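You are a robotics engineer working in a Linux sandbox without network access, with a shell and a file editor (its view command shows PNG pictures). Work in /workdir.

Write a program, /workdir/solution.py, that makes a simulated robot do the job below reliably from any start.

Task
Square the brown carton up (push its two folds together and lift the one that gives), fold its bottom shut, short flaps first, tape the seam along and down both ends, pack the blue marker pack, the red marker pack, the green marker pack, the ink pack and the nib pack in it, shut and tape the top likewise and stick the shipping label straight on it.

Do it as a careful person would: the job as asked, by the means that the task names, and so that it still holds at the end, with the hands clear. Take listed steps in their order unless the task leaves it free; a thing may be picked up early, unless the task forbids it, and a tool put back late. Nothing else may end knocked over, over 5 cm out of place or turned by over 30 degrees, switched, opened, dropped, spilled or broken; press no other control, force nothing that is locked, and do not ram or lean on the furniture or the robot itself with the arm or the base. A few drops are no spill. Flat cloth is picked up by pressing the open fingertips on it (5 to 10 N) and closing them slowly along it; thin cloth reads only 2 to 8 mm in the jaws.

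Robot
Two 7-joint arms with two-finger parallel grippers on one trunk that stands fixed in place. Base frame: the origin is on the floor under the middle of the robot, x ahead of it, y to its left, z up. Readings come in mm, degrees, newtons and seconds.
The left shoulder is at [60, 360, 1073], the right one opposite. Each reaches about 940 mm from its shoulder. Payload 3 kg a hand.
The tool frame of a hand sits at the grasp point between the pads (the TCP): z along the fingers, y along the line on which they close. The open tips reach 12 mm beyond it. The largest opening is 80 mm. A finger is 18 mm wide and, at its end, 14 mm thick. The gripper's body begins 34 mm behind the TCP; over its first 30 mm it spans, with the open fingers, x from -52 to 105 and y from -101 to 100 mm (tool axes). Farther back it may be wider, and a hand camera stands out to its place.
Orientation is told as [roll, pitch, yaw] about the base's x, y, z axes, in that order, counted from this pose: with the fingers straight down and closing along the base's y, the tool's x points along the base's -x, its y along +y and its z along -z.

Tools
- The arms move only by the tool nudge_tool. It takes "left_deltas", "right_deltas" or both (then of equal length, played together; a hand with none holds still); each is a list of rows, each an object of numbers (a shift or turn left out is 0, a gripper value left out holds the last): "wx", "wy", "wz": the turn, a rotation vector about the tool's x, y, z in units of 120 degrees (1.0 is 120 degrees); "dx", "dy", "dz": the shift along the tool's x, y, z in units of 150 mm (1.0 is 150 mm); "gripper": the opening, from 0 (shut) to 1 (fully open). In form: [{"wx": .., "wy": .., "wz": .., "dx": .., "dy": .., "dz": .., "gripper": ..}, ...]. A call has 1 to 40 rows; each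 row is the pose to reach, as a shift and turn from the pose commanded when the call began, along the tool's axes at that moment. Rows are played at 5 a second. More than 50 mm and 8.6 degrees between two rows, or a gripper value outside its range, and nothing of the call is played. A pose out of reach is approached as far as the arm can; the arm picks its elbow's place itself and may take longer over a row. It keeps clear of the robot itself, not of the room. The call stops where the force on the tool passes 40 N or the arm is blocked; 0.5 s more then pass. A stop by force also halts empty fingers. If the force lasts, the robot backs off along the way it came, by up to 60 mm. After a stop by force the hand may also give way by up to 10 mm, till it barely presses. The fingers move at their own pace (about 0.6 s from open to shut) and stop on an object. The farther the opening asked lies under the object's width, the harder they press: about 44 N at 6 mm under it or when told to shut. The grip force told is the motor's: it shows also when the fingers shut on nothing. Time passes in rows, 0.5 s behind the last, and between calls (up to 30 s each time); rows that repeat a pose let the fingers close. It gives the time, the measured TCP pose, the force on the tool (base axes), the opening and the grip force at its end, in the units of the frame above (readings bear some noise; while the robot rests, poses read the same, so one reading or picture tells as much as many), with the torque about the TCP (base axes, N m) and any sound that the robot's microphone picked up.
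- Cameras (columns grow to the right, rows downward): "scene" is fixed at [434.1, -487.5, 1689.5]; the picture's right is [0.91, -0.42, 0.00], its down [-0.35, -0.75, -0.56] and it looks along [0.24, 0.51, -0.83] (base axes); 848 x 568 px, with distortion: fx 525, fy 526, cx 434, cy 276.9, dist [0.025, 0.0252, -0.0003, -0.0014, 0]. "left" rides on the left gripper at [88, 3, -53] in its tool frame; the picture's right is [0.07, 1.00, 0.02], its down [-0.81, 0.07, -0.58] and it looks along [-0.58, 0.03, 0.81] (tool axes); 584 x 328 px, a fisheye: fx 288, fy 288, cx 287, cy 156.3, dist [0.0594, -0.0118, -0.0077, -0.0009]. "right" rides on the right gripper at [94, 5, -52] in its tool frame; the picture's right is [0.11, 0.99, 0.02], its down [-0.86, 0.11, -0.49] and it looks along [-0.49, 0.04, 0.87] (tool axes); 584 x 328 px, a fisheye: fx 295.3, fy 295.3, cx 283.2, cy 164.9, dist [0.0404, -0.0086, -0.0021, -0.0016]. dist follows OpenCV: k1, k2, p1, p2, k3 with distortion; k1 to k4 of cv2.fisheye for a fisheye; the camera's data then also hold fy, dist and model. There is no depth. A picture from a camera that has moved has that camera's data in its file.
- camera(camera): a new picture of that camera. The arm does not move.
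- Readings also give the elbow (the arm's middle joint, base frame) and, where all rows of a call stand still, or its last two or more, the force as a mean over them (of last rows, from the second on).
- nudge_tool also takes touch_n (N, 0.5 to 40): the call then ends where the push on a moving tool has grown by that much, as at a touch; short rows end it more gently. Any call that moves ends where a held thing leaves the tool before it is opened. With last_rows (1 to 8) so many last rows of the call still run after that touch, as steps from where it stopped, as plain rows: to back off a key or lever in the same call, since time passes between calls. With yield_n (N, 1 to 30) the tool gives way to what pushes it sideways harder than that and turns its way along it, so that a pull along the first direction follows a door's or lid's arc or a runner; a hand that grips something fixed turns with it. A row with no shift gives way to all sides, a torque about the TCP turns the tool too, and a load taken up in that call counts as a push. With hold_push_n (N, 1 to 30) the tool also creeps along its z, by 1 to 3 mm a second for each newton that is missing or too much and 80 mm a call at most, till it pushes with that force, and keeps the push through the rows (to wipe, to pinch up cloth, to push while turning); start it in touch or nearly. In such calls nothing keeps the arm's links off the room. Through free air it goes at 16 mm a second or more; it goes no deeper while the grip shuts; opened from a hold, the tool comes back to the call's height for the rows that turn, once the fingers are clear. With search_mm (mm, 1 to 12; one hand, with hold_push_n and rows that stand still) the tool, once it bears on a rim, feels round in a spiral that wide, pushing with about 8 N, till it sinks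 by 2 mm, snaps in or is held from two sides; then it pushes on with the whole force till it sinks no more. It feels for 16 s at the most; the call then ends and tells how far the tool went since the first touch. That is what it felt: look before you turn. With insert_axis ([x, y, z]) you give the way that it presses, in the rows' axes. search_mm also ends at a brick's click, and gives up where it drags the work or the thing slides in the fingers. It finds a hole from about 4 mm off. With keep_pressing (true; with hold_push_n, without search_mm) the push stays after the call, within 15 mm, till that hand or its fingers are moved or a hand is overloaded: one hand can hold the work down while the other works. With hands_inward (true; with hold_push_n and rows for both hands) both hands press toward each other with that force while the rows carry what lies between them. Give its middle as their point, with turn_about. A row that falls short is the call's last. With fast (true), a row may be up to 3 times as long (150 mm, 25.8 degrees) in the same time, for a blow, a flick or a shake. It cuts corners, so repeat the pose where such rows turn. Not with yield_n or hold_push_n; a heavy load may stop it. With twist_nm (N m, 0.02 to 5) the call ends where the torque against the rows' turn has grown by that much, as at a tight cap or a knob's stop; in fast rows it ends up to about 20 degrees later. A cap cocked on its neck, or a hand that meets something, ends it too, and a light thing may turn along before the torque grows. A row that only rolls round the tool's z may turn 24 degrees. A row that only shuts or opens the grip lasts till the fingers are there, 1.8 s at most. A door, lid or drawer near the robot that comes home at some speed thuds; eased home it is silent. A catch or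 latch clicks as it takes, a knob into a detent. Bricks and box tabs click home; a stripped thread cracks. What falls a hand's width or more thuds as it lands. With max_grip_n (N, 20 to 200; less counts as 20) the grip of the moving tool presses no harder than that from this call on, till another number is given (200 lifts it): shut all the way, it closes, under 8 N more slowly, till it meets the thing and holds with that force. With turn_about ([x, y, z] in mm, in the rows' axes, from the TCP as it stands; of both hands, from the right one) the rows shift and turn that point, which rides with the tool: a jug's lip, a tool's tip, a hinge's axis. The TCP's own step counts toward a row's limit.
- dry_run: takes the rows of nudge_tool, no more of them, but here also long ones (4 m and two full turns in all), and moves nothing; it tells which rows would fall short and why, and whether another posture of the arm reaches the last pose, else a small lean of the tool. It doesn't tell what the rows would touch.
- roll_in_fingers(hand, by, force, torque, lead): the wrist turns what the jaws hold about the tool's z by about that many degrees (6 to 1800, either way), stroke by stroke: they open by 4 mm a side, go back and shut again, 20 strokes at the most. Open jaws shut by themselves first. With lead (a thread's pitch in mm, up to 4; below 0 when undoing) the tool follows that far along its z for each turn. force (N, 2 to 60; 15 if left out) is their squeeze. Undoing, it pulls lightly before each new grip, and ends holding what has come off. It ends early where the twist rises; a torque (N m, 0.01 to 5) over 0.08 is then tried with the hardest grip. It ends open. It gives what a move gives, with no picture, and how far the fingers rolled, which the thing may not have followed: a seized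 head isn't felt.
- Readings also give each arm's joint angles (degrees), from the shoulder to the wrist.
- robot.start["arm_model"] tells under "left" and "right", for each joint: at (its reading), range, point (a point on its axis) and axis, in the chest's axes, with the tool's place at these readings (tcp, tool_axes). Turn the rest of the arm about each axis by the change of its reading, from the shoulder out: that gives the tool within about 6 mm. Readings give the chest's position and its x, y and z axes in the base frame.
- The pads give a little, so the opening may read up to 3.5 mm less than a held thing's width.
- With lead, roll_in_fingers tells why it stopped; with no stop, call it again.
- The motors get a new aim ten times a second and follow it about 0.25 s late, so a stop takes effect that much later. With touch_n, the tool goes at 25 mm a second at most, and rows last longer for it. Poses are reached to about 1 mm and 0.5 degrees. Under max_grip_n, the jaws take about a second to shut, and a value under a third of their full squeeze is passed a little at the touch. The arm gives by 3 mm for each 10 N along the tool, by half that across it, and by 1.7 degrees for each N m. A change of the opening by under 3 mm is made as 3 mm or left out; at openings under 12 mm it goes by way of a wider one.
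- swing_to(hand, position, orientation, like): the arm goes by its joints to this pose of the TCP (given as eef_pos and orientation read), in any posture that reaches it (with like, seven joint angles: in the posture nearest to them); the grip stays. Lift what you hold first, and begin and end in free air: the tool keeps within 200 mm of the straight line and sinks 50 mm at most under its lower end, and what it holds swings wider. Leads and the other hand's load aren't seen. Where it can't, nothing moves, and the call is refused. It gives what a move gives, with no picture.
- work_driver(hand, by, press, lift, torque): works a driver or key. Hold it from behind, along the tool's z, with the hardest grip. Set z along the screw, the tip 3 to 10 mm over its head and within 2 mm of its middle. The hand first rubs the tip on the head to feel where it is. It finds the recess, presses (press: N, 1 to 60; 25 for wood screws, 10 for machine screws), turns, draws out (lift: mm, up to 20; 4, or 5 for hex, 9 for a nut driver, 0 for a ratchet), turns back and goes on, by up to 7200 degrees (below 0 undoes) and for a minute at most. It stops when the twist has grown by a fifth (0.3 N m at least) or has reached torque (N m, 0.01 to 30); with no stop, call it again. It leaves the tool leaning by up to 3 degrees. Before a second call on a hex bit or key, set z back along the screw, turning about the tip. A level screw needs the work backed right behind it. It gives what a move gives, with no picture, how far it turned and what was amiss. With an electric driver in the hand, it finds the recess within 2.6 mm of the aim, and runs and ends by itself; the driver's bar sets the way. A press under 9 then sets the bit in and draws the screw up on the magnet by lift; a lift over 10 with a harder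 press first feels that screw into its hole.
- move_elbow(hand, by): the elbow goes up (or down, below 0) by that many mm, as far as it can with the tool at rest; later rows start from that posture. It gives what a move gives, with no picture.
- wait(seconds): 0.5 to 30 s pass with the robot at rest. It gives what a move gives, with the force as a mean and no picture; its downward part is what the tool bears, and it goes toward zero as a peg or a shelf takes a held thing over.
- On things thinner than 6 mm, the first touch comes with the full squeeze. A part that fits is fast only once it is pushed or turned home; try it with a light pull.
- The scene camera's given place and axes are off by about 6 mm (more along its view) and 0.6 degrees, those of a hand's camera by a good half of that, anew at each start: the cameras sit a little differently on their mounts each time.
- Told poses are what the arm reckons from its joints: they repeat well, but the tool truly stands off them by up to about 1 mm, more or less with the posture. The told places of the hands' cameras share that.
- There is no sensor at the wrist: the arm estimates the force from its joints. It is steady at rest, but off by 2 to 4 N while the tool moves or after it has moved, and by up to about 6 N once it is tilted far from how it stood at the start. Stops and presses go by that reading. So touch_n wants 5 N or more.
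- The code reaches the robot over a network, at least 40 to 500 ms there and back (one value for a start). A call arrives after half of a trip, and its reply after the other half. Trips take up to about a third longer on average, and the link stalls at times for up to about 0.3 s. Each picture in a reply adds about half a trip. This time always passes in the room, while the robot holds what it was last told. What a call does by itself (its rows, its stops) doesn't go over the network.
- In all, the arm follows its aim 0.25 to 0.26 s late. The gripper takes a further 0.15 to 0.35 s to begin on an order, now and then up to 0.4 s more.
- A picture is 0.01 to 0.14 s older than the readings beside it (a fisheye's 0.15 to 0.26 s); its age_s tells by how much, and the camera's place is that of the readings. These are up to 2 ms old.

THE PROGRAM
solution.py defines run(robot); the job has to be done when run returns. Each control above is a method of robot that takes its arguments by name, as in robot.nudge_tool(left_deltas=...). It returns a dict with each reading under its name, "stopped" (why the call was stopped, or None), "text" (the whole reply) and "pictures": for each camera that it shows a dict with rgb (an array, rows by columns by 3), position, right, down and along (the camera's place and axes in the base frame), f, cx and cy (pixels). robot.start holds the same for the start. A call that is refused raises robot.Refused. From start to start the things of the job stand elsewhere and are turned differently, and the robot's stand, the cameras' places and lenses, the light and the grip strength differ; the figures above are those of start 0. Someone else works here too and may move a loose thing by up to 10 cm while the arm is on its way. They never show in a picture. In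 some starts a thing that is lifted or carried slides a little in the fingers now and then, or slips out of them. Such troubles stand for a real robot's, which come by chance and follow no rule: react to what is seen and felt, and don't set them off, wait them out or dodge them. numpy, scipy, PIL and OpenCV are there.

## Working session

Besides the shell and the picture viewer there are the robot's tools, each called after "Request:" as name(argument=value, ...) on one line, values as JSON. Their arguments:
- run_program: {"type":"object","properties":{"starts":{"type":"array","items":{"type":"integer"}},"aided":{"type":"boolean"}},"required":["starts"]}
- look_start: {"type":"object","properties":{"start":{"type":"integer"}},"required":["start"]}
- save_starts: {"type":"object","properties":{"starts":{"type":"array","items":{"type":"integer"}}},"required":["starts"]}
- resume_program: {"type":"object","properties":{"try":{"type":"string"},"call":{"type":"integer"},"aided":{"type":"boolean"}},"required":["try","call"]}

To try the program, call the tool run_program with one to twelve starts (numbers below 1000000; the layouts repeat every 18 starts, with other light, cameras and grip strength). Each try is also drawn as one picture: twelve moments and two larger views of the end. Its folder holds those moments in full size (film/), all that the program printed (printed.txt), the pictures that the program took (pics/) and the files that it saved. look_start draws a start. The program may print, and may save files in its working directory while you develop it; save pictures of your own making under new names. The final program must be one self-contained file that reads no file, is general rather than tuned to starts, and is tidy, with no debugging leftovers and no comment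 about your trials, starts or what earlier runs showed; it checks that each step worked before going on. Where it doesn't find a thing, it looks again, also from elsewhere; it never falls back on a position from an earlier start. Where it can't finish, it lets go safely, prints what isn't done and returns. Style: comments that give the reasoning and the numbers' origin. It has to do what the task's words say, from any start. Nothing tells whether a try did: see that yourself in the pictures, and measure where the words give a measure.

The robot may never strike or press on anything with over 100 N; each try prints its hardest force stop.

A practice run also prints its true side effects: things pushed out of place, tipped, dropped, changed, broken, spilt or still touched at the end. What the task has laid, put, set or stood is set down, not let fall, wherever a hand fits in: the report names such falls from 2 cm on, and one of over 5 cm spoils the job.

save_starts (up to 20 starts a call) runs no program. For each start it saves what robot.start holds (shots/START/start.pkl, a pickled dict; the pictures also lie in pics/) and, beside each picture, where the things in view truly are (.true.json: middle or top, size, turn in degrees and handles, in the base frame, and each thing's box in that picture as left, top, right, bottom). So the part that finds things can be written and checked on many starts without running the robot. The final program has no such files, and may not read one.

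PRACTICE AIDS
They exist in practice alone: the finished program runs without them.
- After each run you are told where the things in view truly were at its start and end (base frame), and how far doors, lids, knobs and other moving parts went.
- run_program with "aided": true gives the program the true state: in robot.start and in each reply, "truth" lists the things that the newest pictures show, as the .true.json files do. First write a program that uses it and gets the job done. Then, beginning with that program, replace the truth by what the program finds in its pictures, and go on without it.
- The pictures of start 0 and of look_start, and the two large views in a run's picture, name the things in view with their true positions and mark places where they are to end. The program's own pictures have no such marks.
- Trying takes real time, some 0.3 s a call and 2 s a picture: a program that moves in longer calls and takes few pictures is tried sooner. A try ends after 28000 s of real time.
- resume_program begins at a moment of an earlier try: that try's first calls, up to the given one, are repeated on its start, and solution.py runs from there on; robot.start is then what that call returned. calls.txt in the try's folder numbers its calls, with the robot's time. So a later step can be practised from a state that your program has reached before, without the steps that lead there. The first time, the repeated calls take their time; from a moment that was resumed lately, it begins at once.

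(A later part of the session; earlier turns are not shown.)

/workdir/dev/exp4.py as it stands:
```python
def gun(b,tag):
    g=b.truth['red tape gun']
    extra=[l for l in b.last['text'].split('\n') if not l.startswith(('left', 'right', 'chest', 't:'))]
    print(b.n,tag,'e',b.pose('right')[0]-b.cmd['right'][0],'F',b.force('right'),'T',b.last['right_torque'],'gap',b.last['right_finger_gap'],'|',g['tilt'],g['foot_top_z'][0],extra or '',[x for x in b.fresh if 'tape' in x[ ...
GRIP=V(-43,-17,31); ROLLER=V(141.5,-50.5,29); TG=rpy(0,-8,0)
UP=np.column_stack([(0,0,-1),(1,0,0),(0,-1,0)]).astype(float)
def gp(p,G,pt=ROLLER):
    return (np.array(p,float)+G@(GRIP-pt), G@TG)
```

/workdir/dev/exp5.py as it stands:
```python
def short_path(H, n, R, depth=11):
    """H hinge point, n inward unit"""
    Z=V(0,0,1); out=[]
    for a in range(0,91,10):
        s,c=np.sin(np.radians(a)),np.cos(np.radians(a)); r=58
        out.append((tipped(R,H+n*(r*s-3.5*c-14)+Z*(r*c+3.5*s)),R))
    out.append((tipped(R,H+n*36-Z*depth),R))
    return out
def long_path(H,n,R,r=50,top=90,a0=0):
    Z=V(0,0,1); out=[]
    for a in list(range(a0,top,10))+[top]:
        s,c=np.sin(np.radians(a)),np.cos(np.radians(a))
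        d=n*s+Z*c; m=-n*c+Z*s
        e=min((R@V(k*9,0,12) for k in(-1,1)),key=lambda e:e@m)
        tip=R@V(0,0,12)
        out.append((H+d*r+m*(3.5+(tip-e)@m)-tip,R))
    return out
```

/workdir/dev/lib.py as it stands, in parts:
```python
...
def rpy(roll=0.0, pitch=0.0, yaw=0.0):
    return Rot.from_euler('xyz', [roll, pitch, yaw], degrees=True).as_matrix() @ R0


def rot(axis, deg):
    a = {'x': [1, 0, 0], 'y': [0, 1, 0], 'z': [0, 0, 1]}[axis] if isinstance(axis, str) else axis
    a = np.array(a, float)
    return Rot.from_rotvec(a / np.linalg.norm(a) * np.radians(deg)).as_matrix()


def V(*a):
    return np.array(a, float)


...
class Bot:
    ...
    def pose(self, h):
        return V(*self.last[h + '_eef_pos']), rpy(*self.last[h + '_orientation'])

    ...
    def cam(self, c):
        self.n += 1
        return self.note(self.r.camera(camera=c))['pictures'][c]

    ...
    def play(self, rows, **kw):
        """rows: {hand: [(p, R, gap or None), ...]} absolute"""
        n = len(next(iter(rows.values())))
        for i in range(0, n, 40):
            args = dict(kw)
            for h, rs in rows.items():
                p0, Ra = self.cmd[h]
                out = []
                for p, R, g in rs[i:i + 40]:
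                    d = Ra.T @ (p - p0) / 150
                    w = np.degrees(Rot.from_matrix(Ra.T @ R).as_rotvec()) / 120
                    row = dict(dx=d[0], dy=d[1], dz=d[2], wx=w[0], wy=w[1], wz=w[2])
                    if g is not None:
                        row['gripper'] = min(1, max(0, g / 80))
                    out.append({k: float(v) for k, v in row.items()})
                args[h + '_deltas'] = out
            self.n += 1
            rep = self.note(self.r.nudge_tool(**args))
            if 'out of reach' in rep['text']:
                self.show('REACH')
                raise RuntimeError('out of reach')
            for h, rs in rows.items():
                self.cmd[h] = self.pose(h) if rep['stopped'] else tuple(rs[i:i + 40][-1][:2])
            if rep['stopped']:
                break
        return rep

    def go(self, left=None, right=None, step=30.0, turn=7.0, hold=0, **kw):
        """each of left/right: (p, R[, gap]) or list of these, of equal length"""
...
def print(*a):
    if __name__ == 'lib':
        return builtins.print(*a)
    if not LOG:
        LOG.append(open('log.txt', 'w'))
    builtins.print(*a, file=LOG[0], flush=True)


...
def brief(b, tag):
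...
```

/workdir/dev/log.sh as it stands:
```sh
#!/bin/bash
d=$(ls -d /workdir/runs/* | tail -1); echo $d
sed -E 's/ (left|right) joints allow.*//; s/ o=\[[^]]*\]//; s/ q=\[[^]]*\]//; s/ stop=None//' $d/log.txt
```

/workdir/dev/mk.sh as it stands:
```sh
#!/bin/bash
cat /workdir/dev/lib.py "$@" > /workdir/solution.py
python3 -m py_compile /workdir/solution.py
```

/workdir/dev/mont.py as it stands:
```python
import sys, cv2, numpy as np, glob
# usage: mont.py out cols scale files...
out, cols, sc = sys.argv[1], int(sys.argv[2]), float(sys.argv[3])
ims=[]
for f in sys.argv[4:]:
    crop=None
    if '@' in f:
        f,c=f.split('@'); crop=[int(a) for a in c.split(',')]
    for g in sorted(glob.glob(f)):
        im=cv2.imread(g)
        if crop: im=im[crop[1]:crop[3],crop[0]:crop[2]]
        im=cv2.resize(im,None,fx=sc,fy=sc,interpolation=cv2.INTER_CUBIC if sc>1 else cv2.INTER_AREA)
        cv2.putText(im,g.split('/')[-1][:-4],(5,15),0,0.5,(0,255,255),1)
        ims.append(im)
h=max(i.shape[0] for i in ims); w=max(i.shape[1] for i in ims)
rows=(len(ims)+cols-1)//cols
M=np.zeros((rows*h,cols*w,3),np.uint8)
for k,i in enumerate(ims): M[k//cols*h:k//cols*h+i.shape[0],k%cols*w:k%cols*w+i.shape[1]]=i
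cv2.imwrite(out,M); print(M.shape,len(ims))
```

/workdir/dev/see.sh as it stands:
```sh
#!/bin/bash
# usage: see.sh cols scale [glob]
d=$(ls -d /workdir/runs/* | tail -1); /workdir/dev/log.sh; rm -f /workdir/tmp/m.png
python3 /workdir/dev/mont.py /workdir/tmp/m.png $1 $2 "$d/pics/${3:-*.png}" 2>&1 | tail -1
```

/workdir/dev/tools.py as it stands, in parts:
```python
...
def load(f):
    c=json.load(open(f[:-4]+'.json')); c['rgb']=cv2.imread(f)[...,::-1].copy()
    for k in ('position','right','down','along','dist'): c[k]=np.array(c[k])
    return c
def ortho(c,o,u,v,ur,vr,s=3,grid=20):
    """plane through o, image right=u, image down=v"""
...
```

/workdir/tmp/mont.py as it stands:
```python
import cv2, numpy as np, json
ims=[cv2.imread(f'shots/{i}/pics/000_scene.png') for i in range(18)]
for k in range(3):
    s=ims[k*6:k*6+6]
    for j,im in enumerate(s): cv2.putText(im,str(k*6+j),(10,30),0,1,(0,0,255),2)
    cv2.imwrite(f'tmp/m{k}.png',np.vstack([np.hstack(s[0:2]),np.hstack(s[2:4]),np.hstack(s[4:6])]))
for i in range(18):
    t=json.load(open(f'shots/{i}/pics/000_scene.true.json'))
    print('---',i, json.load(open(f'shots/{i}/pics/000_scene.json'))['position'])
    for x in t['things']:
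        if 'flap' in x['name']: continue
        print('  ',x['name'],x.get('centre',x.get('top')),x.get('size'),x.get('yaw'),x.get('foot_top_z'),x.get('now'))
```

View /workdir/tmp/m.png

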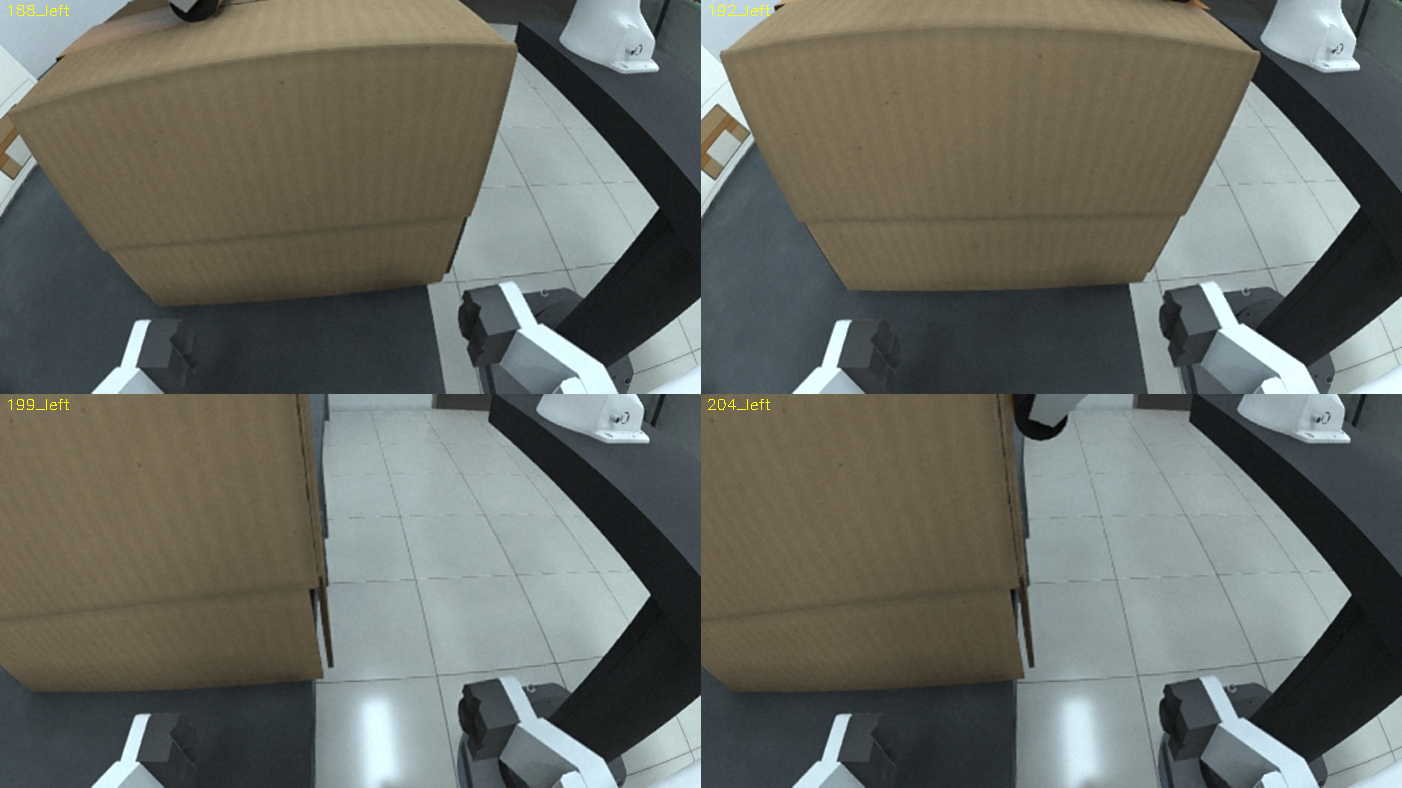

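```bash
cd /workdir && cat >> dev/lib.py <<'EOF'

def look(b, h, eye, target, up=(0, 0, 1)):
    """TCP pose that puts the hand's camera at eye, looking at target, picture-up along up"""
    a = V(*target) - V(*eye); a /= np.linalg.norm(a)
    r = np.cross(a, V(*up)); r /= np.linalg.norm(r)
    d = np.cross(a, r)
    al = V(-.53, 0, .85); al /= np.linalg.norm(al); ri = V(0, 1, 0)
    R = np.column_stack([r, d, a]) @ np.column_stack([ri, np.cross(al, ri), al]).T
    return V(*eye) - R @ V(91, 4, -52), R
EOF
python3 - <<'EOF'
import re
s=open('/workdir/dev/lib.py').read()
s=s.replace("self.cmd[h] = self.pose(h) if rep['stopped'] else tuple(rs[i:i + 40][-1][:2])","self.cmd[h] = self.pose(h) if rep['stopped'] else tuple(rs[i:i + 40][-1][:2])")
open('/workdir/dev/lib.py','w').write(s)
EOF
cat > dev/exp3.py <<'EOF'
def run(robot):
    b = Bot(robot); brief(b,'')
    Y=-20
    G=rot('y',-60)@UP
    b.go(left=(V(520,200,950),None))
    b.go(left=look(b,'left',(470,170,990),(520,-20,900))); b.cam('left'); b.cam('scene')
    b.go(right=gp(V(470,Y,865),G),hold=3,step=4); gun(b,'away'); brief(b,''); b.cam('left')
    b.go(right=gp(V(430,Y,930),G),hold=3,step=6); gun(b,'away'); brief(b,''); b.cam('left')
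    b.go(right=gp(V(480,Y,1000),G),hold=3,step=6); gun(b,'away'); brief(b,''); b.cam('left'); b.cam('scene')
    for x in b.fresh:
        if 'tape' in x['name']: print(x)
EOF
dev/mk.sh dev/exp4.py dev/exp5.py dev/exp3.py; tail -3 runs/033_start4/calls.txt
```

```text
154 366.6 s nudge_tool
155 369.2 s nudge_tool
156 369.3 s camera
```

Request:
resume_program(try="033_start4", call=155, aided=true)

```text
start 4: the program ran to its end; ended at 385 s after 11 calls; force stops 0; side effects: order gun is still touched; picture: runs/034_start4/film.png
truly, at the start (base frame, mm): brown carton middle [697.0, 52.0, 742.0], turned -89.0 degrees; marker pack middle [607.0, 320.0, 751.0], turned -87.0 degrees; brown carton inside top [652.0, 51.0, 818.0], turned -89.0 degrees; marker pack middle [704.0, 295.0, 751.0], turned -83.0 degrees; marker pack middle [810.0, 298.0, 751.0], turned -82.0 degrees; ink pack middle [891.0, 334.0, 760.0], turned -71.0 degrees; nib pack middle [883.0, 190.0, 760.0], turned -96.0 degrees; shipping label middle [764.0, -461.0, 815.0], turned -95.0 degrees; red tape gun middle [710.0, -317.0, 769.0], turned 1.0 degrees; brown carton back bottom flap middle [611.0, -100.0, 751.0], turned to 0.0 degrees (shut 90.0, open 0.0); brown carton back wall middle [700.0, -98.0, 751.0], turned to 178.0 degrees (shut 90.0, open 0.0); brown carton back top flap middle [789.0, -96.0, 751.0], turned to 0.0 degrees (shut 90.0, open 0.0); brown carton left bottom flap middle [611.0, 85.0, 748.0], turned to 0.0 degrees (shut 90.0, open 0.0); brown carton front bottom flap middle [608.0, 50.0, 742.0], turned to 0.0 degrees (shut 90.0, open 0.0); brown carton left wall middle [696.0, 87.0, 748.0], turned to 2.0 degrees (shut 90.0, open 0.0);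 label feeder middle [789.0, -463.0, 777.0], turned -95.0 degrees
truly, at the end (base frame, mm): brown carton middle [629.0, 58.0, 866.0], turned 179.0 degrees; marker pack middle [607.0, 320.0, 751.0], turned -87.0 degrees; brown carton inside top [628.0, -19.0, 911.0], turned 179.0 degrees; marker pack middle [704.0, 298.0, 751.0], turned -84.0 degrees; marker pack middle [810.0, 298.0, 751.0], turned -82.0 degrees; ink pack middle [891.0, 334.0, 760.0], turned -71.0 degrees; nib pack middle [883.0, 190.0, 760.0], turned -96.0 degrees; shipping label middle [764.0, -461.0, 815.0], turned -95.0 degrees; red tape gun middle [380.0, -19.0, 1116.0], turned 0.0 degrees; brown carton right wall middle [516.0, -18.0, 866.0], turned to 89.9 degrees (shut 90.0, open 0.0); brown carton right bottom flap middle [555.0, -18.0, 913.0], turned to 90.0 degrees (shut 90.0, open 0.0); brown carton front bottom flap middle [629.0, 19.0, 917.0], turned to 90.3 degrees (shut 90.0, open 0.0); brown carton right top flap middle [516.0, -18.0, 782.0], turned to -0.0 degrees (shut 90.0, open 0.0); brown carton front top flap middle [629.0, 57.0, 778.0], turned to 1.4 degrees (shut 90.0, open 0.0); brown carton back bottom flap middle [628.0, -58.0, 917.0], turned to 90.3 degrees (shut 90.0, open 0.0); brown carton left bottom flap middle [702.0, -20.0, 913.0], turned to 90.0 degrees (shut 90.0, open 0.0)
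truly, parts that move: brown carton back bottom flap turns from 90 (shut) to 0 (open) degrees: 0 at the start, 0 to 90.3 on the way, 90.3 at the end; brown carton back wall turns from 90 (shut) to 0 (open) degrees: 178 at the start, 90.1 to 178 on the way, 90.1 at the end; brown carton back top flap turns from 90 (shut) to 0 (open) degrees: 0 at the start, 0 to 0 on the way, 0 at the end; brown carton left bottom flap turns from 90 (shut) to 0 (open) degrees: 0 at the start, 0 to 90 on the way, 90 at the end; brown carton front bottom flap turns from 90 (shut) to 0 (open) degrees: 0 at the start, 0 to 90.3 on the way, 90.3 at the end; brown carton left wall turns from 90 (shut) to 0 (open) degrees: 2 at the start, 2 to 89.9 on the way, 89.9 at the end; brown carton right bottom flap turns from 90 (shut) to 0 (open) degrees: 90 at the start, 90 to 90 on the way, 90 at the end; brown carton right wall turns from 90 (shut) to 0 (open) degrees: 89.9 at the start, 89.9 to 89.9 on the way, 89.9 at the end
```

```bash
cd /workdir && dev/see.sh 2 1.2 '*left.png' | cut -c1-420
```

```text
/workdir/runs/034_start4
0  t=369 lF=[-4,2,1] e=0.0 g=80.1 rF=[-2,1,-7] e=0.0 g=22.1 c=[629,58,866] yaw=179 tilt=90 bb=90 fb=90 lb=90 rb=90 rw=90
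5 away e [ 0.2  0.2 -0.6] F [ 0.5  1.6 -8.3] T [0.63, 0.28, 0.18] gap 22.1 | 90 851.0  
5  t=376 lF=[-5,3,2] e=0.9 g=80.1 rF=[0,2,-8] e=0.6 g=22.1 c=[629,58,866] yaw=179 tilt=90 bb=90 fb=90 lb=90 rb=90 rw=90
7 away e [-0.2  0.5 -0.3] F [ 1.4  1.8 -7.9] T [0.67, 0.27, 0.1] gap 22.1 | 90 916.0  
7  t=380 lF=[-6,2,1] e=0.9 g=80.1 rF=[1,2,-8] e=0.6 g=22.1 c=[629,58,866] yaw=179 tilt=90 bb=90 fb=90 lb=90 rb=90 rw=90
9 away e [-0.2  0.3 -0.5] F [-1.   0.3 -8.1] T [0.54, 0.16, -0.07] gap 22.1 | 90 986.0  
9  t=384 lF=[-6,2,1] e=0.9 g=80.1 rF=[-1,0,-8] e=0.6 g=22.1 c=[629,58,866] yaw=179 tilt=90 bb=90 fb=90 lb=90 rb=90 rw=90
{'name': 'red tape gun', 'centre': [380.0, -19.0, 1116.0], 'size': [307.0, 125.0, 58.0], 'yaw': 0.0, 'tilt': 90, 'foot_top_z': [986.0, 1247.0], 'handles': [[290.0, -19.0, 1148.0]]}
(788, 1402, 3) 4
```

View /workdir/tmp/m.png

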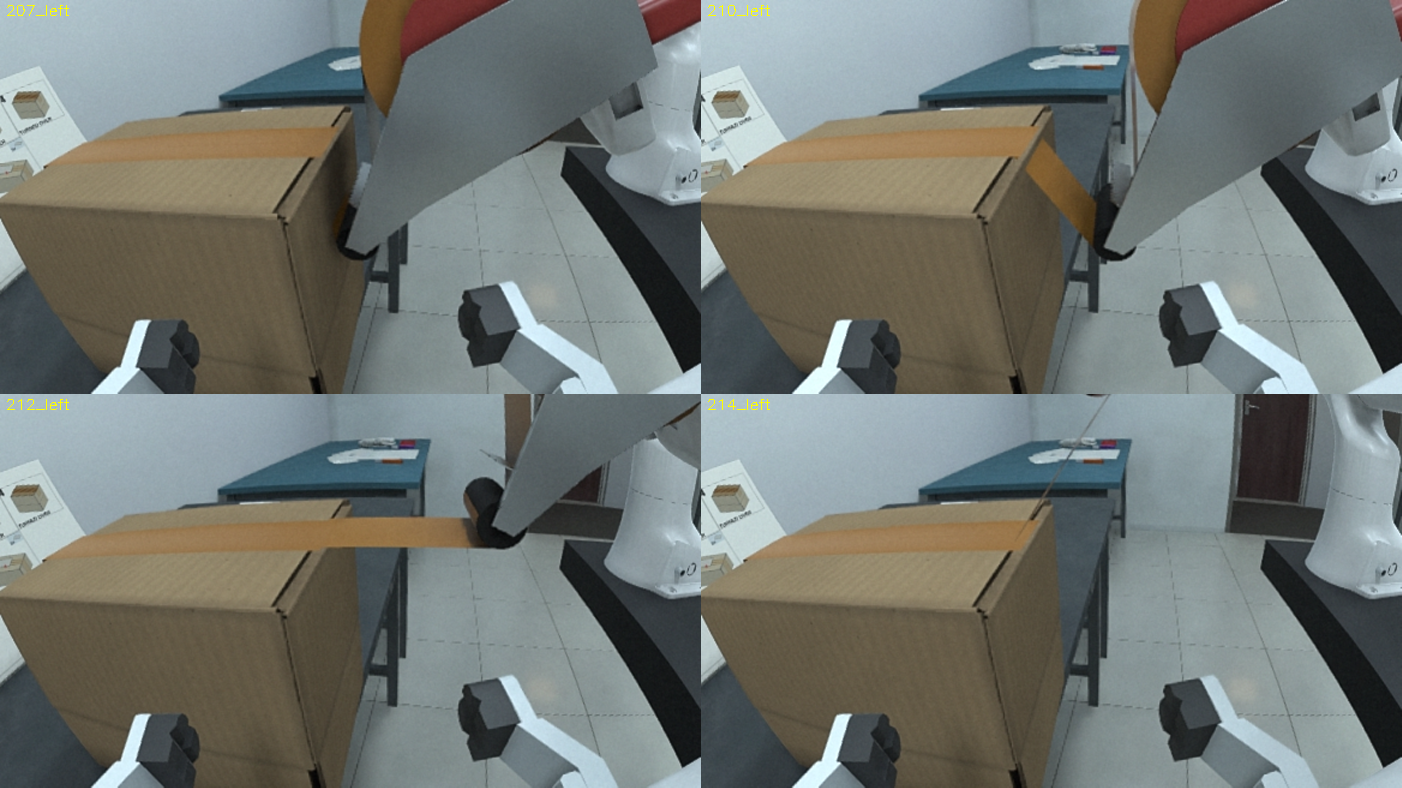

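```bash
cd /workdir && cat > dev/exp3.py <<'EOF'
def run(robot):
    b = Bot(robot); brief(b,'')
    Y=-19
    G=rot('y',-60)@UP
    RL=rot('x',-20)@rpy()
    b.go(left=[(V(520,200,950),None),(V(600,100,1020),RL,0),(V(650,30,950),RL)])
    b.go(left=(V(650,30,925),RL),step=5,hold=2); brief(b,'hold')
    for x in (502,500,498,496):
        b.go(right=gp(V(x,Y,862),G),hold=3,step=2); gun(b,f'x{x}')
    brief(b,'')
    b.go(right=gp(V(496,Y,852),G),hold=3,step=2); gun(b,f'down')
    for a in (55,50,46,42,38,34,30):
        G=rot('y',-a)@UP
        b.go(right=gp(V(496-max(0,42-a)*.5,Y,852),G),hold=3,step=3); gun(b,f'a{a}')
    brief(b,'')
    b.go(right=gp(V(460,Y,852),G),hold=3,step=3); gun(b,f'away')
    b.go(left=[(V(650,60,1020),None),(V(520,200,1020),None),look(b,'left',(430,150,950),(520,-20,880))+(80,)]); b.cam('left')
    b.go(left=[(V(520,200,1050),None),(V(780,170,1000),rpy()),look(b,'left',(790,170,1000),(740,-20,880))]); b.cam('left')
EOF
dev/mk.sh dev/exp4.py dev/exp5.py dev/exp3.py
```

```text
(no output)
```

Request:
resume_program(try="033_start4", call=155, aided=true)

```text
start 4: the program crashed; ended at 419 s after 18 calls; force stops 0; side effects: order gun is still touched; picture: runs/035_start4/film.png
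truly, at the start (base frame, mm): brown carton middle [697.0, 52.0, 742.0], turned -89.0 degrees; marker pack middle [607.0, 320.0, 751.0], turned -87.0 degrees; brown carton inside top [652.0, 51.0, 818.0], turned -89.0 degrees; marker pack middle [704.0, 295.0, 751.0], turned -83.0 degrees; marker pack middle [810.0, 298.0, 751.0], turned -82.0 degrees; ink pack middle [891.0, 334.0, 760.0], turned -71.0 degrees; nib pack middle [883.0, 190.0, 760.0], turned -96.0 degrees; shipping label middle [764.0, -461.0, 815.0], turned -95.0 degrees; red tape gun middle [710.0, -317.0, 769.0], turned 1.0 degrees; brown carton back bottom flap middle [611.0, -100.0, 751.0], turned to 0.0 degrees (shut 90.0, open 0.0); brown carton back wall middle [700.0, -98.0, 751.0], turned to 178.0 degrees (shut 90.0, open 0.0); brown carton back top flap middle [789.0, -96.0, 751.0], turned to 0.0 degrees (shut 90.0, open 0.0); brown carton left bottom flap middle [611.0, 85.0, 748.0], turned to 0.0 degrees (shut 90.0, open 0.0); brown carton front bottom flap middle [608.0, 50.0, 742.0], turned to 0.0 degrees (shut 90.0, open 0.0); brown carton left wall middle [696.0, 87.0, 748.0], turned to 2.0 degrees (shut 90.0, open 0.0); label feeder middle [789.0, -463.0, 777.0], turned -95.0 degrees
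truly, at the end (base frame, mm): brown carton middle [629.0, 61.0, 866.0], turned 180.0 degrees; marker pack middle [607.0, 320.0, 751.0], turned -87.0 degrees; brown carton inside top [629.0, -16.0, 911.0], turned 180.0 degrees; marker pack middle [704.0, 298.0, 751.0], turned -84.0 degrees; marker pack middle [810.0, 298.0, 751.0], turned -82.0 degrees; ink pack middle [891.0, 334.0, 760.0], turned -71.0 degrees; nib pack middle [883.0, 190.0, 760.0], turned -96.0 degrees; shipping label middle [764.0, -461.0, 815.0], turned -95.0 degrees; red tape gun middle [432.0, -18.0, 1002.0], turned -1.0 degrees; brown carton right bottom flap middle [555.0, -15.0, 913.0], turned to 90.0 degrees (shut 90.0, open 0.0); brown carton left bottom flap middle [702.0, -16.0, 913.0], turned to 90.0 degrees (shut 90.0, open 0.0); brown carton right wall middle [517.0, -15.0, 866.0], turned to 89.9 degrees (shut 90.0, open 0.0); brown carton left wall middle [740.0, -16.0, 866.0], turned to 89.9 degrees (shut 90.0, open 0.0); brown carton front bottom flap middle [629.0, 23.0, 917.0], turned to 90.3 degrees (shut 90.0, open 0.0); brown carton back bottom flap middle [628.0, -54.0, 917.0], turned to 90.3 degrees (shut 90.0, open 0.0); brown carton left top flap middle [740.0, -16.0, 782.0], turned to 0.0 degrees (shut 90.0, open 0.0)
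truly, parts that move: brown carton back bottom flap turns from 90 (shut) to 0 (open) degrees: 0 at the start, 0 to 90.3 on the way, 90.3 at the end; brown carton back wall turns from 90 (shut) to 0 (open) degrees: 178 at the start, 90.1 to 178 on the way, 90.1 at the end; brown carton back top flap turns from 90 (shut) to 0 (open) degrees: 0 at the start, 0 to 0 on the way, 0 at the end; brown carton left bottom flap turns from 90 (shut) to 0 (open) degrees: 0 at the start, 0 to 90 on the way, 90 at the end; brown carton front bottom flap turns from 90 (shut) to 0 (open) degrees: 0 at the start, 0 to 90.3 on the way, 90.3 at the end; brown carton left wall turns from 90 (shut) to 0 (open) degrees: 2 at the start, 2 to 89.9 on the way, 89.9 at the end; brown carton front top flap turns from 90 (shut) to 0 (open) degrees: 1.4 at the start, 1.4 to 1.9 on the way, 1.9 at the end; brown carton right wall turns from 90 (shut) to 0 (open) degrees: 89.9 at the start, 89.9 to 89.9 on the way, 89.9 at the end
Traceback (most recent call last):
  File "solution.py", line 254, in run
    b.go(left=[(V(520,200,1050),None),(V(780,170,1000),rpy()),look(b,'left',(790,170,1000),(740,-20,880))]); b.cam('left')
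    ~~~~^^^^^^^^^^^^^^^^^^^^^^^^^^^^^^^^^^^^^^^^^^^^^^^^^^^^^^^^^^^^^^^^^^^^^^^^^^^^^^^^^^^^^^^^^^^^^^^^^^^
  File "solution.py", line 125, in go
    return self.play(rows, **kw)
           ~~~~~~~~~^^^^^^^^^^^^
  File "solution.py", line 99, in play
    raise RuntimeError('out of reach')
RuntimeError: out of reach
```

```bash
cd /workdir && dev/see.sh 2 1.2 '*left.png' | cut -c1-420
```

```text
/workdir/runs/035_start4
0  t=369 lF=[-4,2,1] e=0.0 g=80.1 rF=[-2,1,-7] e=0.0 g=22.1 c=[629,58,866] yaw=179 tilt=90 bb=90 fb=90 lb=90 rb=90 rw=90
2 hold t=377 lF=[-6,0,16] e=8.8 g=0.0 rF=[0,2,-8] e=0.3 g=22.1 c=[629,58,866] yaw=179 tilt=90 bb=90 fb=90 lb=90 lw=90 rb=90 rw=90
3 x502 e [-0.2  0.3 -0.2] F [ 0.1  2.4 -8.3] T [0.65, 0.22, 0.03] gap 22.1 | 90 848.0  
4 x500 e [-0.3 -0.2  0. ] F [ 0.9  2.2 -7.8] T [0.69, 0.29, 0.14] gap 22.1 | 90 848.0  
5 x498 e [ 0.2  0.7 -0.5] F [-0.2  1.5 -6.5] T [0.49, 0.27, -0.05] gap 22.1 | 90 848.0  
6 x496 e [-0.5  0.3  0.1] F [ 0.2  2.  -6. ] T [0.42, 0.24, -0.09] gap 22.1 | 90 848.0  
6  t=383 lF=[-5,1,16] e=8.8 g=0.0 rF=[0,2,-6] e=0.6 g=22.1 c=[629,58,866] yaw=179 tilt=90 bb=90 fb=90 lb=90 lw=90 rb=90 rw=90
7 down e [-0.4  0.5 -0.4] F [-0.1  1.9 -6.9] T [0.43, 0.23, 0.11] gap 22.1 | 90 838.0  
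8 a55 e [-0.5  0.3 -0.4] F [-0.6  2.  -8.1] T [0.51, 0.25, -0.07] gap 22.1 | 90 838.0  
9 a50 e [-0.2  0.8 -0.2] F [-2.   0.4 -7.6] T [0.37, 0.2, -0.23] gap 22.1 | 90 838.0  
10 a46 e [-0.5 -0.1  0. ] F [-2.5  0.2 -6. ] T [0.28, 0.31, -0.21] gap 22.1 | 90 838.0  
11 a42 e [ 0.3  0.  -0.3] F [-0.9  1.3 -8.2] T [0.5, 0.22, -0.07] gap 22.1 | 90 837.0  
12 a38 e [-0.2  0.4 -0.4] F [-0.8  1.3 -7.9] T [0.48, 0.25, -0.07] gap 22.1 | 90 837.0  
13 a34 e [-0.6  0.5 -0.1] F [-1.5  0.5 -7.3] T [0.39, 0.1, -0.08] gap 22.1 | 89 838.0  
14 a30 e [-0.5  0.2 -0.2] F [-1.6  1.1 -6.9] T [0.46, 0.25, -0.18] gap 22.1 | 90 838.0  
14  t=400 lF=[-4,2,17] e=8.8 g=0.0 rF=[-2,1,-7] e=0.6 g=22.1 c=[630,58,866] yaw=179 tilt=90 bb=90 fb=90 lb=90 lw=90 rb=90 rw=90
15 away e [-0.1  0.1 -0.1] F [ 0.4  2.4 -7.4] T [0.51, 0.1, 0.07] gap 22.1 | 90 838.0  
[18] REACH t=418.5
    l p=[778.1, 154.9, 973.4] err=[311.9  64.6 101.7] F=[-1.1, -0.2, 0.6] gap=80.1
    r p=[397.0, -20.9, 1028.2] err=[ 0.2  0.1 -0.3] F=[-1.4, 2.1, -5.4] gap=22.1 left hand out of reach, approached as far as the arm can: row 35 (row 35: the arm is stretched; short by 7.0 mm and 8.0 degrees) |
(394, 1402, 3) 1
```

View /workdir/tmp/m.png

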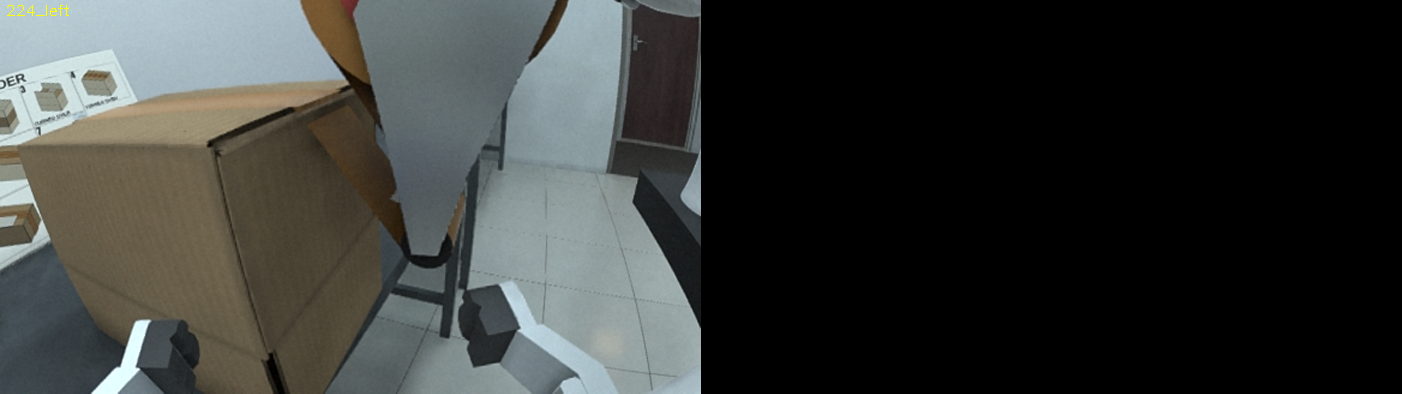

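```bash
cd /workdir && cat > dev/exp3.py <<'EOF'
def run(robot):
    b = Bot(robot); brief(b,'')
    Y=-19
    G=rot('y',-60)@UP
    RL=rot('x',-20)@rpy()
    b.go(left=[(V(520,200,950),None),(V(600,100,1020),RL,0),(V(650,30,950),RL)])
    b.go(left=(V(650,30,925),RL),right=gp(V(498,Y,912),G),step=5,hold=2); brief(b,'hold')
    for x in (504,506,508):
        b.go(right=gp(V(x,Y,912),G),hold=3,step=2); gun(b,f'x{x}')
    brief(b,'')
    b.go(right=gp(V(508,Y,885),G),hold=3,step=4); gun(b,f'down')
    b.go(right=gp(V(508,Y,858),G),hold=3,step=4); gun(b,f'down')
    for a in (55,50,46,42,38,34,30):
        G=rot('y',-a)@UP
        b.go(right=gp(V(509-max(0,42-a)*.3,Y,858),G),hold=3,step=3); gun(b,f'a{a}')
    brief(b,'')
    b.go(right=gp(V(450,Y,858),G),hold=3,step=3); gun(b,f'away')
    b.go(left=[(V(650,60,1020),None),(V(520,200,1020),None),look(b,'left',(430,150,950),(520,-20,880))+(80,)]); b.cam('left')
EOF
dev/mk.sh dev/exp4.py dev/exp5.py dev/exp3.py
```

```text
(no output)
```

Request:
resume_program(try="033_start4", call=155, aided=true)

```text
start 4: the program ran to its end; ended at 418 s after 17 calls; force stops 0; side effects: order gun is still touched; picture: runs/036_start4/film.png
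truly, at the start (base frame, mm): brown carton middle [697.0, 52.0, 742.0], turned -89.0 degrees; marker pack middle [607.0, 320.0, 751.0], turned -87.0 degrees; brown carton inside top [652.0, 51.0, 818.0], turned -89.0 degrees; marker pack middle [704.0, 295.0, 751.0], turned -83.0 degrees; marker pack middle [810.0, 298.0, 751.0], turned -82.0 degrees; ink pack middle [891.0, 334.0, 760.0], turned -71.0 degrees; nib pack middle [883.0, 190.0, 760.0], turned -96.0 degrees; shipping label middle [764.0, -461.0, 815.0], turned -95.0 degrees; red tape gun middle [710.0, -317.0, 769.0], turned 1.0 degrees; brown carton back bottom flap middle [611.0, -100.0, 751.0], turned to 0.0 degrees (shut 90.0, open 0.0); brown carton back wall middle [700.0, -98.0, 751.0], turned to 178.0 degrees (shut 90.0, open 0.0); brown carton back top flap middle [789.0, -96.0, 751.0], turned to 0.0 degrees (shut 90.0, open 0.0); brown carton left bottom flap middle [611.0, 85.0, 748.0], turned to 0.0 degrees (shut 90.0, open 0.0); brown carton front bottom flap middle [608.0, 50.0, 742.0], turned to 0.0 degrees (shut 90.0, open 0.0); brown carton left wall middle [696.0, 87.0, 748.0], turned to 2.0 degrees (shut 90.0, open 0.0); label feeder middle [789.0, -463.0, 777.0], turned -95.0 degrees
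truly, at the end (base frame, mm): brown carton middle [629.0, 60.0, 866.0], turned -180.0 degrees; marker pack middle [607.0, 320.0, 751.0], turned -87.0 degrees; brown carton inside top [630.0, -17.0, 911.0], turned -180.0 degrees; marker pack middle [704.0, 298.0, 751.0], turned -84.0 degrees; marker pack middle [810.0, 298.0, 751.0], turned -82.0 degrees; ink pack middle [891.0, 334.0, 760.0], turned -71.0 degrees; nib pack middle [883.0, 190.0, 760.0], turned -96.0 degrees; shipping label middle [764.0, -461.0, 815.0], turned -95.0 degrees; red tape gun middle [422.0, -19.0, 1008.0], turned -1.0 degrees; brown carton right wall middle [518.0, -17.0, 866.0], turned to 89.9 degrees (shut 90.0, open 0.0); brown carton right bottom flap middle [556.0, -17.0, 913.0], turned to 90.0 degrees (shut 90.0, open 0.0); brown carton right top flap middle [518.0, -17.0, 782.0], turned to -0.0 degrees (shut 90.0, open 0.0); brown carton front bottom flap middle [629.0, 22.0, 917.0], turned to 90.3 degrees (shut 90.0, open 0.0); brown carton front top flap middle [629.0, 59.0, 778.0], turned to 1.7 degrees (shut 90.0, open 0.0); brown carton back bottom flap middle [630.0, -56.0, 917.0], turned to 90.2 degrees (shut 90.0, open 0.0); brown carton back wall middle [630.0, -94.0, 866.0], turned to 90.1 degrees (shut 90.0, open 0.0)
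truly, parts that move: brown carton back bottom flap turns from 90 (shut) to 0 (open) degrees: 0 at the start, 0 to 90.3 on the way, 90.2 at the end; brown carton back wall turns from 90 (shut) to 0 (open) degrees: 178 at the start, 90.1 to 178 on the way, 90.1 at the end; brown carton back top flap turns from 90 (shut) to 0 (open) degrees: 0 at the start, 0 to 0 on the way, 0 at the end; brown carton left bottom flap turns from 90 (shut) to 0 (open) degrees: 0 at the start, 0 to 90 on the way, 89.9 at the end; brown carton front bottom flap turns from 90 (shut) to 0 (open) degrees: 0 at the start, 0 to 90.3 on the way, 90.3 at the end; brown carton left wall turns from 90 (shut) to 0 (open) degrees: 2 at the start, 2 to 89.9 on the way, 89.9 at the end; brown carton front top flap turns from 90 (shut) to 0 (open) degrees: 1.4 at the start, 1.4 to 1.7 on the way, 1.7 at the end; brown carton right wall turns from 90 (shut) to 0 (open) degrees: 89.9 at the start, 89.9 to 89.9 on the way, 89.9 at the end
```

```bash
cd /workdir && dev/see.sh 1 1.2 '*left.png' | cut -c1-420
```

```text
/workdir/runs/036_start4
0  t=369 lF=[-4,2,1] e=0.0 g=80.1 rF=[-2,1,-7] e=0.0 g=22.1 c=[629,58,866] yaw=179 tilt=90 bb=90 fb=90 lb=90 rb=90 rw=90
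2 hold t=379 lF=[-3,1,16] e=8.8 g=0.0 rF=[0,1,-9] e=0.3 g=22.1 c=[629,57,866] yaw=179 tilt=90 bb=90 fb=90 lb=90 lw=90 rb=90 rw=90
3 x504 e [-0.4  0.5 -0.1] F [-1.5  1.  -6.6] T [0.29, 0.14, -0.07] gap 22.1 | 90 898.0  
4 x506 e [-0.7  0.  -0.6] F [-3.1  2.2 -7.1] T [0.32, 0.26, -0.13] gap 22.1 | 90 897.0  
5 x508 e [-1.8  0.2 -0.6] F [-4.8  1.8 -7.6] T [0.39, 0.51, -0.23] gap 22.1 | 90 896.0  
5  t=384 lF=[-2,0,16] e=8.8 g=0.0 rF=[-5,2,-8] e=1.9 g=22.1 c=[630,57,866] yaw=179 tilt=90 bb=90 fb=90 lb=90 lw=90 rb=90 rw=90
6 down e [-1.1  0.2 -0.2] F [-3.4  1.9 -4.5] T [0.27, 0.64, 0.09] gap 22.1 | 90 869.0 ['heard: rip'] 
7 down e [-1.2  0.4  0. ] F [-4.3  0.3 -5.2] T [0.37, 0.54, -0.15] gap 22.1 | 90 842.0  
8 a55 e [-1.2  0.2 -0.1] F [-5.   0.1 -7. ] T [0.37, 0.56, -0.42] gap 22.1 | 90 841.0  
9 a50 e [-1.2  0.5  0.1] F [-3.5  1.4 -7.9] T [0.51, 0.64, -0.14] gap 22.1 | 90 842.0  
10 a46 e [-0.8  0.4 -0.6] F [-2.7  1.2 -7.5] T [0.42, 0.47, 0.0] gap 22.1 | 90 841.0  
11 a42 e [-0.9 -0.1 -0.5] F [-4.5  0.3 -7.8] T [0.39, 0.55, -0.18] gap 22.1 | 90 842.0 ['heard: snap'] 
12 a38 e [-1.1  0.3 -0.2] F [-5.8  0.  -8. ] T [0.42, 0.62, -0.3] gap 22.1 | 89 842.0  
13 a34 e [-2.7  0.9  0.5] F [-9.5  0.8 -4.1] T [0.59, 0.71, -0.03] gap 22.1 | 90 843.0  
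14 a30 e [-3.2  1.1  1.5] F [-15.   -0.4   1. ] T [0.46, 0.74, -0.36] gap 22.1 | 90 844.0  
14  t=405 lF=[2,0,15] e=9.4 g=0.0 rF=[-15,0,1] e=3.7 g=22.1 c=[631,58,866] yaw=-180 tilt=90 bb=90 fb=90 lb=90 lw=90 rb=90 rw=90
15 away e [-0.2 -0.3  0.2] F [ 0.3  1.4 -6.8] T [0.53, 0.28, 0.1] gap 22.1 | 90 844.0  
(394, 701, 3) 1
```

View /workdir/tmp/m.png

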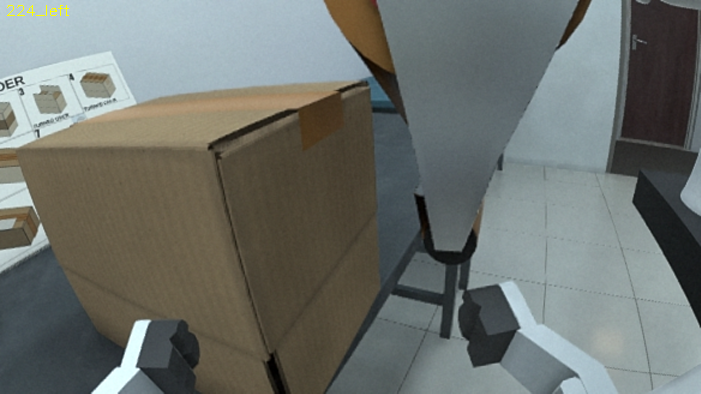

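```bash
cd /workdir
python3 - <<'EOF'
import sys; sys.path.insert(0,'dev')
from tools import *
c=load('runs/036_start4/pics/224_left.png')
a=ortho(c,(516,-17,919),(0,-1,0),(0,0,-1),(-90,90),(-10,130),3,10)
fs=sorted(glob.glob('runs/00[23]*/pics/*.png')); print(fs)
cv2.imwrite('tmp/m.png',a)
EOF
ls tmp
```

```text
['runs/002_start15/pics/000_left.png', 'runs/002_start15/pics/000_right.png', 'runs/002_start15/pics/000_scene.png', 'runs/002_start15/pics/002_right.png', 'runs/002_start15/pics/005_right.png', 'runs/002_start15/pics/007_right.png', 'runs/002_start15/pics/010_right.png', 'runs/002_start15/pics/012_right.png', 'runs/002_start15/pics/013_scene.png', 'runs/003_start6/pics/000_left.png', 'runs/003_start6/pics/000_right.png', 'runs/003_start6/pics/000_scene.png', 'runs/003_start6/pics/003_scene.png', 'runs/003_start6/pics/005_scene.png', 'runs/003_start6/pics/009_scene.png']
a.png
b.png
m.png
m0.png
m1.png
m2.png
mont.py
t.py
```

View /workdir/tmp/m.png

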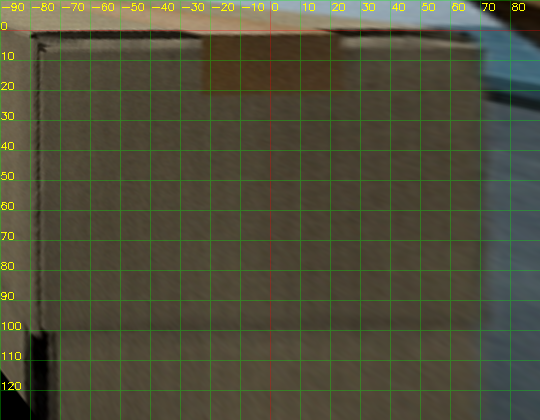

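```bash
cd /workdir && cat > dev/exp3.py <<'EOF'
def run(robot):
    b = Bot(robot); brief(b,'')
    Y=-19
    G=rot('y',-60)@UP
    RL=rot('x',-20)@rpy()
    b.go(left=[(V(520,200,950),None),(V(600,100,1020),RL,0),(V(650,30,950),RL)])
    b.go(left=(V(650,30,922),RL),right=gp(V(498,Y,914),G),step=5,hold=2); brief(b,'hold')
    for x in (511,):
        b.go(right=gp(V(x,Y,914),G),hold=3,step=2); gun(b,f'x{x}')
    brief(b,'')
    for z in range(905,830,-10):
        b.go(right=gp(V(511,Y,z),G),hold=3,step=4); gun(b,f'down{z}')
    for a in (50,46,44,42,40):
        G=rot('y',-a)@UP
        b.go(right=gp(V(511,Y,z),G),hold=3,step=3); gun(b,f'a{a}')
    brief(b,'')
    b.go(right=gp(V(450,Y,858),G),hold=3,step=3); gun(b,f'away')
    b.go(left=[(V(650,60,1020),None),(V(520,200,1020),None),look(b,'left',(430,150,950),(520,-20,880))+(80,)]); b.cam('left')
    b.go(left=[(V(520,200,1050),None),(V(740,220,1000),rpy(0,0,45)),look(b,'left',(800,240,950),(780,-20,880))]); b.cam('left')
EOF
dev/mk.sh dev/exp4.py dev/exp5.py dev/exp3.py
```

```text
(no output)
```

Request:
resume_program(try="033_start4", call=155, aided=true)

```text
start 4: the program ran to its end; ended at 429 s after 22 calls; force stops 0; side effects: order gun is still touched; picture: runs/037_start4/film.png
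truly, at the start (base frame, mm): brown carton middle [697.0, 52.0, 742.0], turned -89.0 degrees; marker pack middle [607.0, 320.0, 751.0], turned -87.0 degrees; brown carton inside top [652.0, 51.0, 818.0], turned -89.0 degrees; marker pack middle [704.0, 295.0, 751.0], turned -83.0 degrees; marker pack middle [810.0, 298.0, 751.0], turned -82.0 degrees; ink pack middle [891.0, 334.0, 760.0], turned -71.0 degrees; nib pack middle [883.0, 190.0, 760.0], turned -96.0 degrees; shipping label middle [764.0, -461.0, 815.0], turned -95.0 degrees; red tape gun middle [710.0, -317.0, 769.0], turned 1.0 degrees; brown carton back bottom flap middle [611.0, -100.0, 751.0], turned to 0.0 degrees (shut 90.0, open 0.0); brown carton back wall middle [700.0, -98.0, 751.0], turned to 178.0 degrees (shut 90.0, open 0.0); brown carton back top flap middle [789.0, -96.0, 751.0], turned to 0.0 degrees (shut 90.0, open 0.0); brown carton left bottom flap middle [611.0, 85.0, 748.0], turned to 0.0 degrees (shut 90.0, open 0.0); brown carton front bottom flap middle [608.0, 50.0, 742.0], turned to 0.0 degrees (shut 90.0, open 0.0); brown carton left wall middle [696.0, 87.0, 748.0], turned to 2.0 degrees (shut 90.0, open 0.0); label feeder middle [789.0, -463.0, 777.0], turned -95.0 degrees
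truly, at the end (base frame, mm): brown carton middle [629.0, 61.0, 866.0], turned -179.0 degrees; marker pack middle [607.0, 320.0, 751.0], turned -87.0 degrees; brown carton inside top [630.0, -16.0, 911.0], turned -179.0 degrees; marker pack middle [704.0, 298.0, 751.0], turned -84.0 degrees; marker pack middle [810.0, 298.0, 751.0], turned -82.0 degrees; ink pack middle [891.0, 334.0, 760.0], turned -71.0 degrees; shipping label middle [764.0, -461.0, 815.0], turned -95.0 degrees; red tape gun middle [396.0, -18.0, 1000.0], turned 0.0 degrees; brown carton left wall middle [742.0, -14.0, 866.0], turned to 90.0 degrees (shut 90.0, open 0.0); brown carton left bottom flap middle [704.0, -15.0, 913.0], turned to 90.0 degrees (shut 90.0, open 0.0); brown carton left top flap middle [742.0, -14.0, 782.0], turned to 0.0 degrees (shut 90.0, open 0.0); brown carton front top flap middle [629.0, 60.0, 778.0], turned to 2.0 degrees (shut 90.0, open 0.0); brown carton right wall middle [518.0, -18.0, 866.0], turned to 90.0 degrees (shut 90.0, open 0.0); brown carton front bottom flap middle [630.0, 23.0, 917.0], turned to 90.3 degrees (shut 90.0, open 0.0); brown carton right bottom flap middle [557.0, -17.0, 913.0], turned to 90.0 degrees (shut 90.0, open 0.0); brown carton back bottom flap middle [631.0, -55.0, 917.0], turned to 90.2 degrees (shut 90.0, open 0.0)
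truly, parts that move: brown carton back bottom flap turns from 90 (shut) to 0 (open) degrees: 0 at the start, 0 to 90.3 on the way, 90.2 at the end; brown carton back wall turns from 90 (shut) to 0 (open) degrees: 178 at the start, 90 to 178 on the way, 90 at the end; brown carton back top flap turns from 90 (shut) to 0 (open) degrees: 0 at the start, 0 to 0 on the way, 0 at the end; brown carton left bottom flap turns from 90 (shut) to 0 (open) degrees: 0 at the start, 0 to 90 on the way, 90 at the end; brown carton front bottom flap turns from 90 (shut) to 0 (open) degrees: 0 at the start, 0 to 90.3 on the way, 90.3 at the end; brown carton left wall turns from 90 (shut) to 0 (open) degrees: 2 at the start, 2 to 90 on the way, 90 at the end; brown carton front top flap turns from 90 (shut) to 0 (open) degrees: 1.4 at the start, 1.4 to 2 on the way, 2 at the end; brown carton right wall turns from 90 (shut) to 0 (open) degrees: 89.9 at the start, 89.9 to 90 on the way, 90 at the end
```

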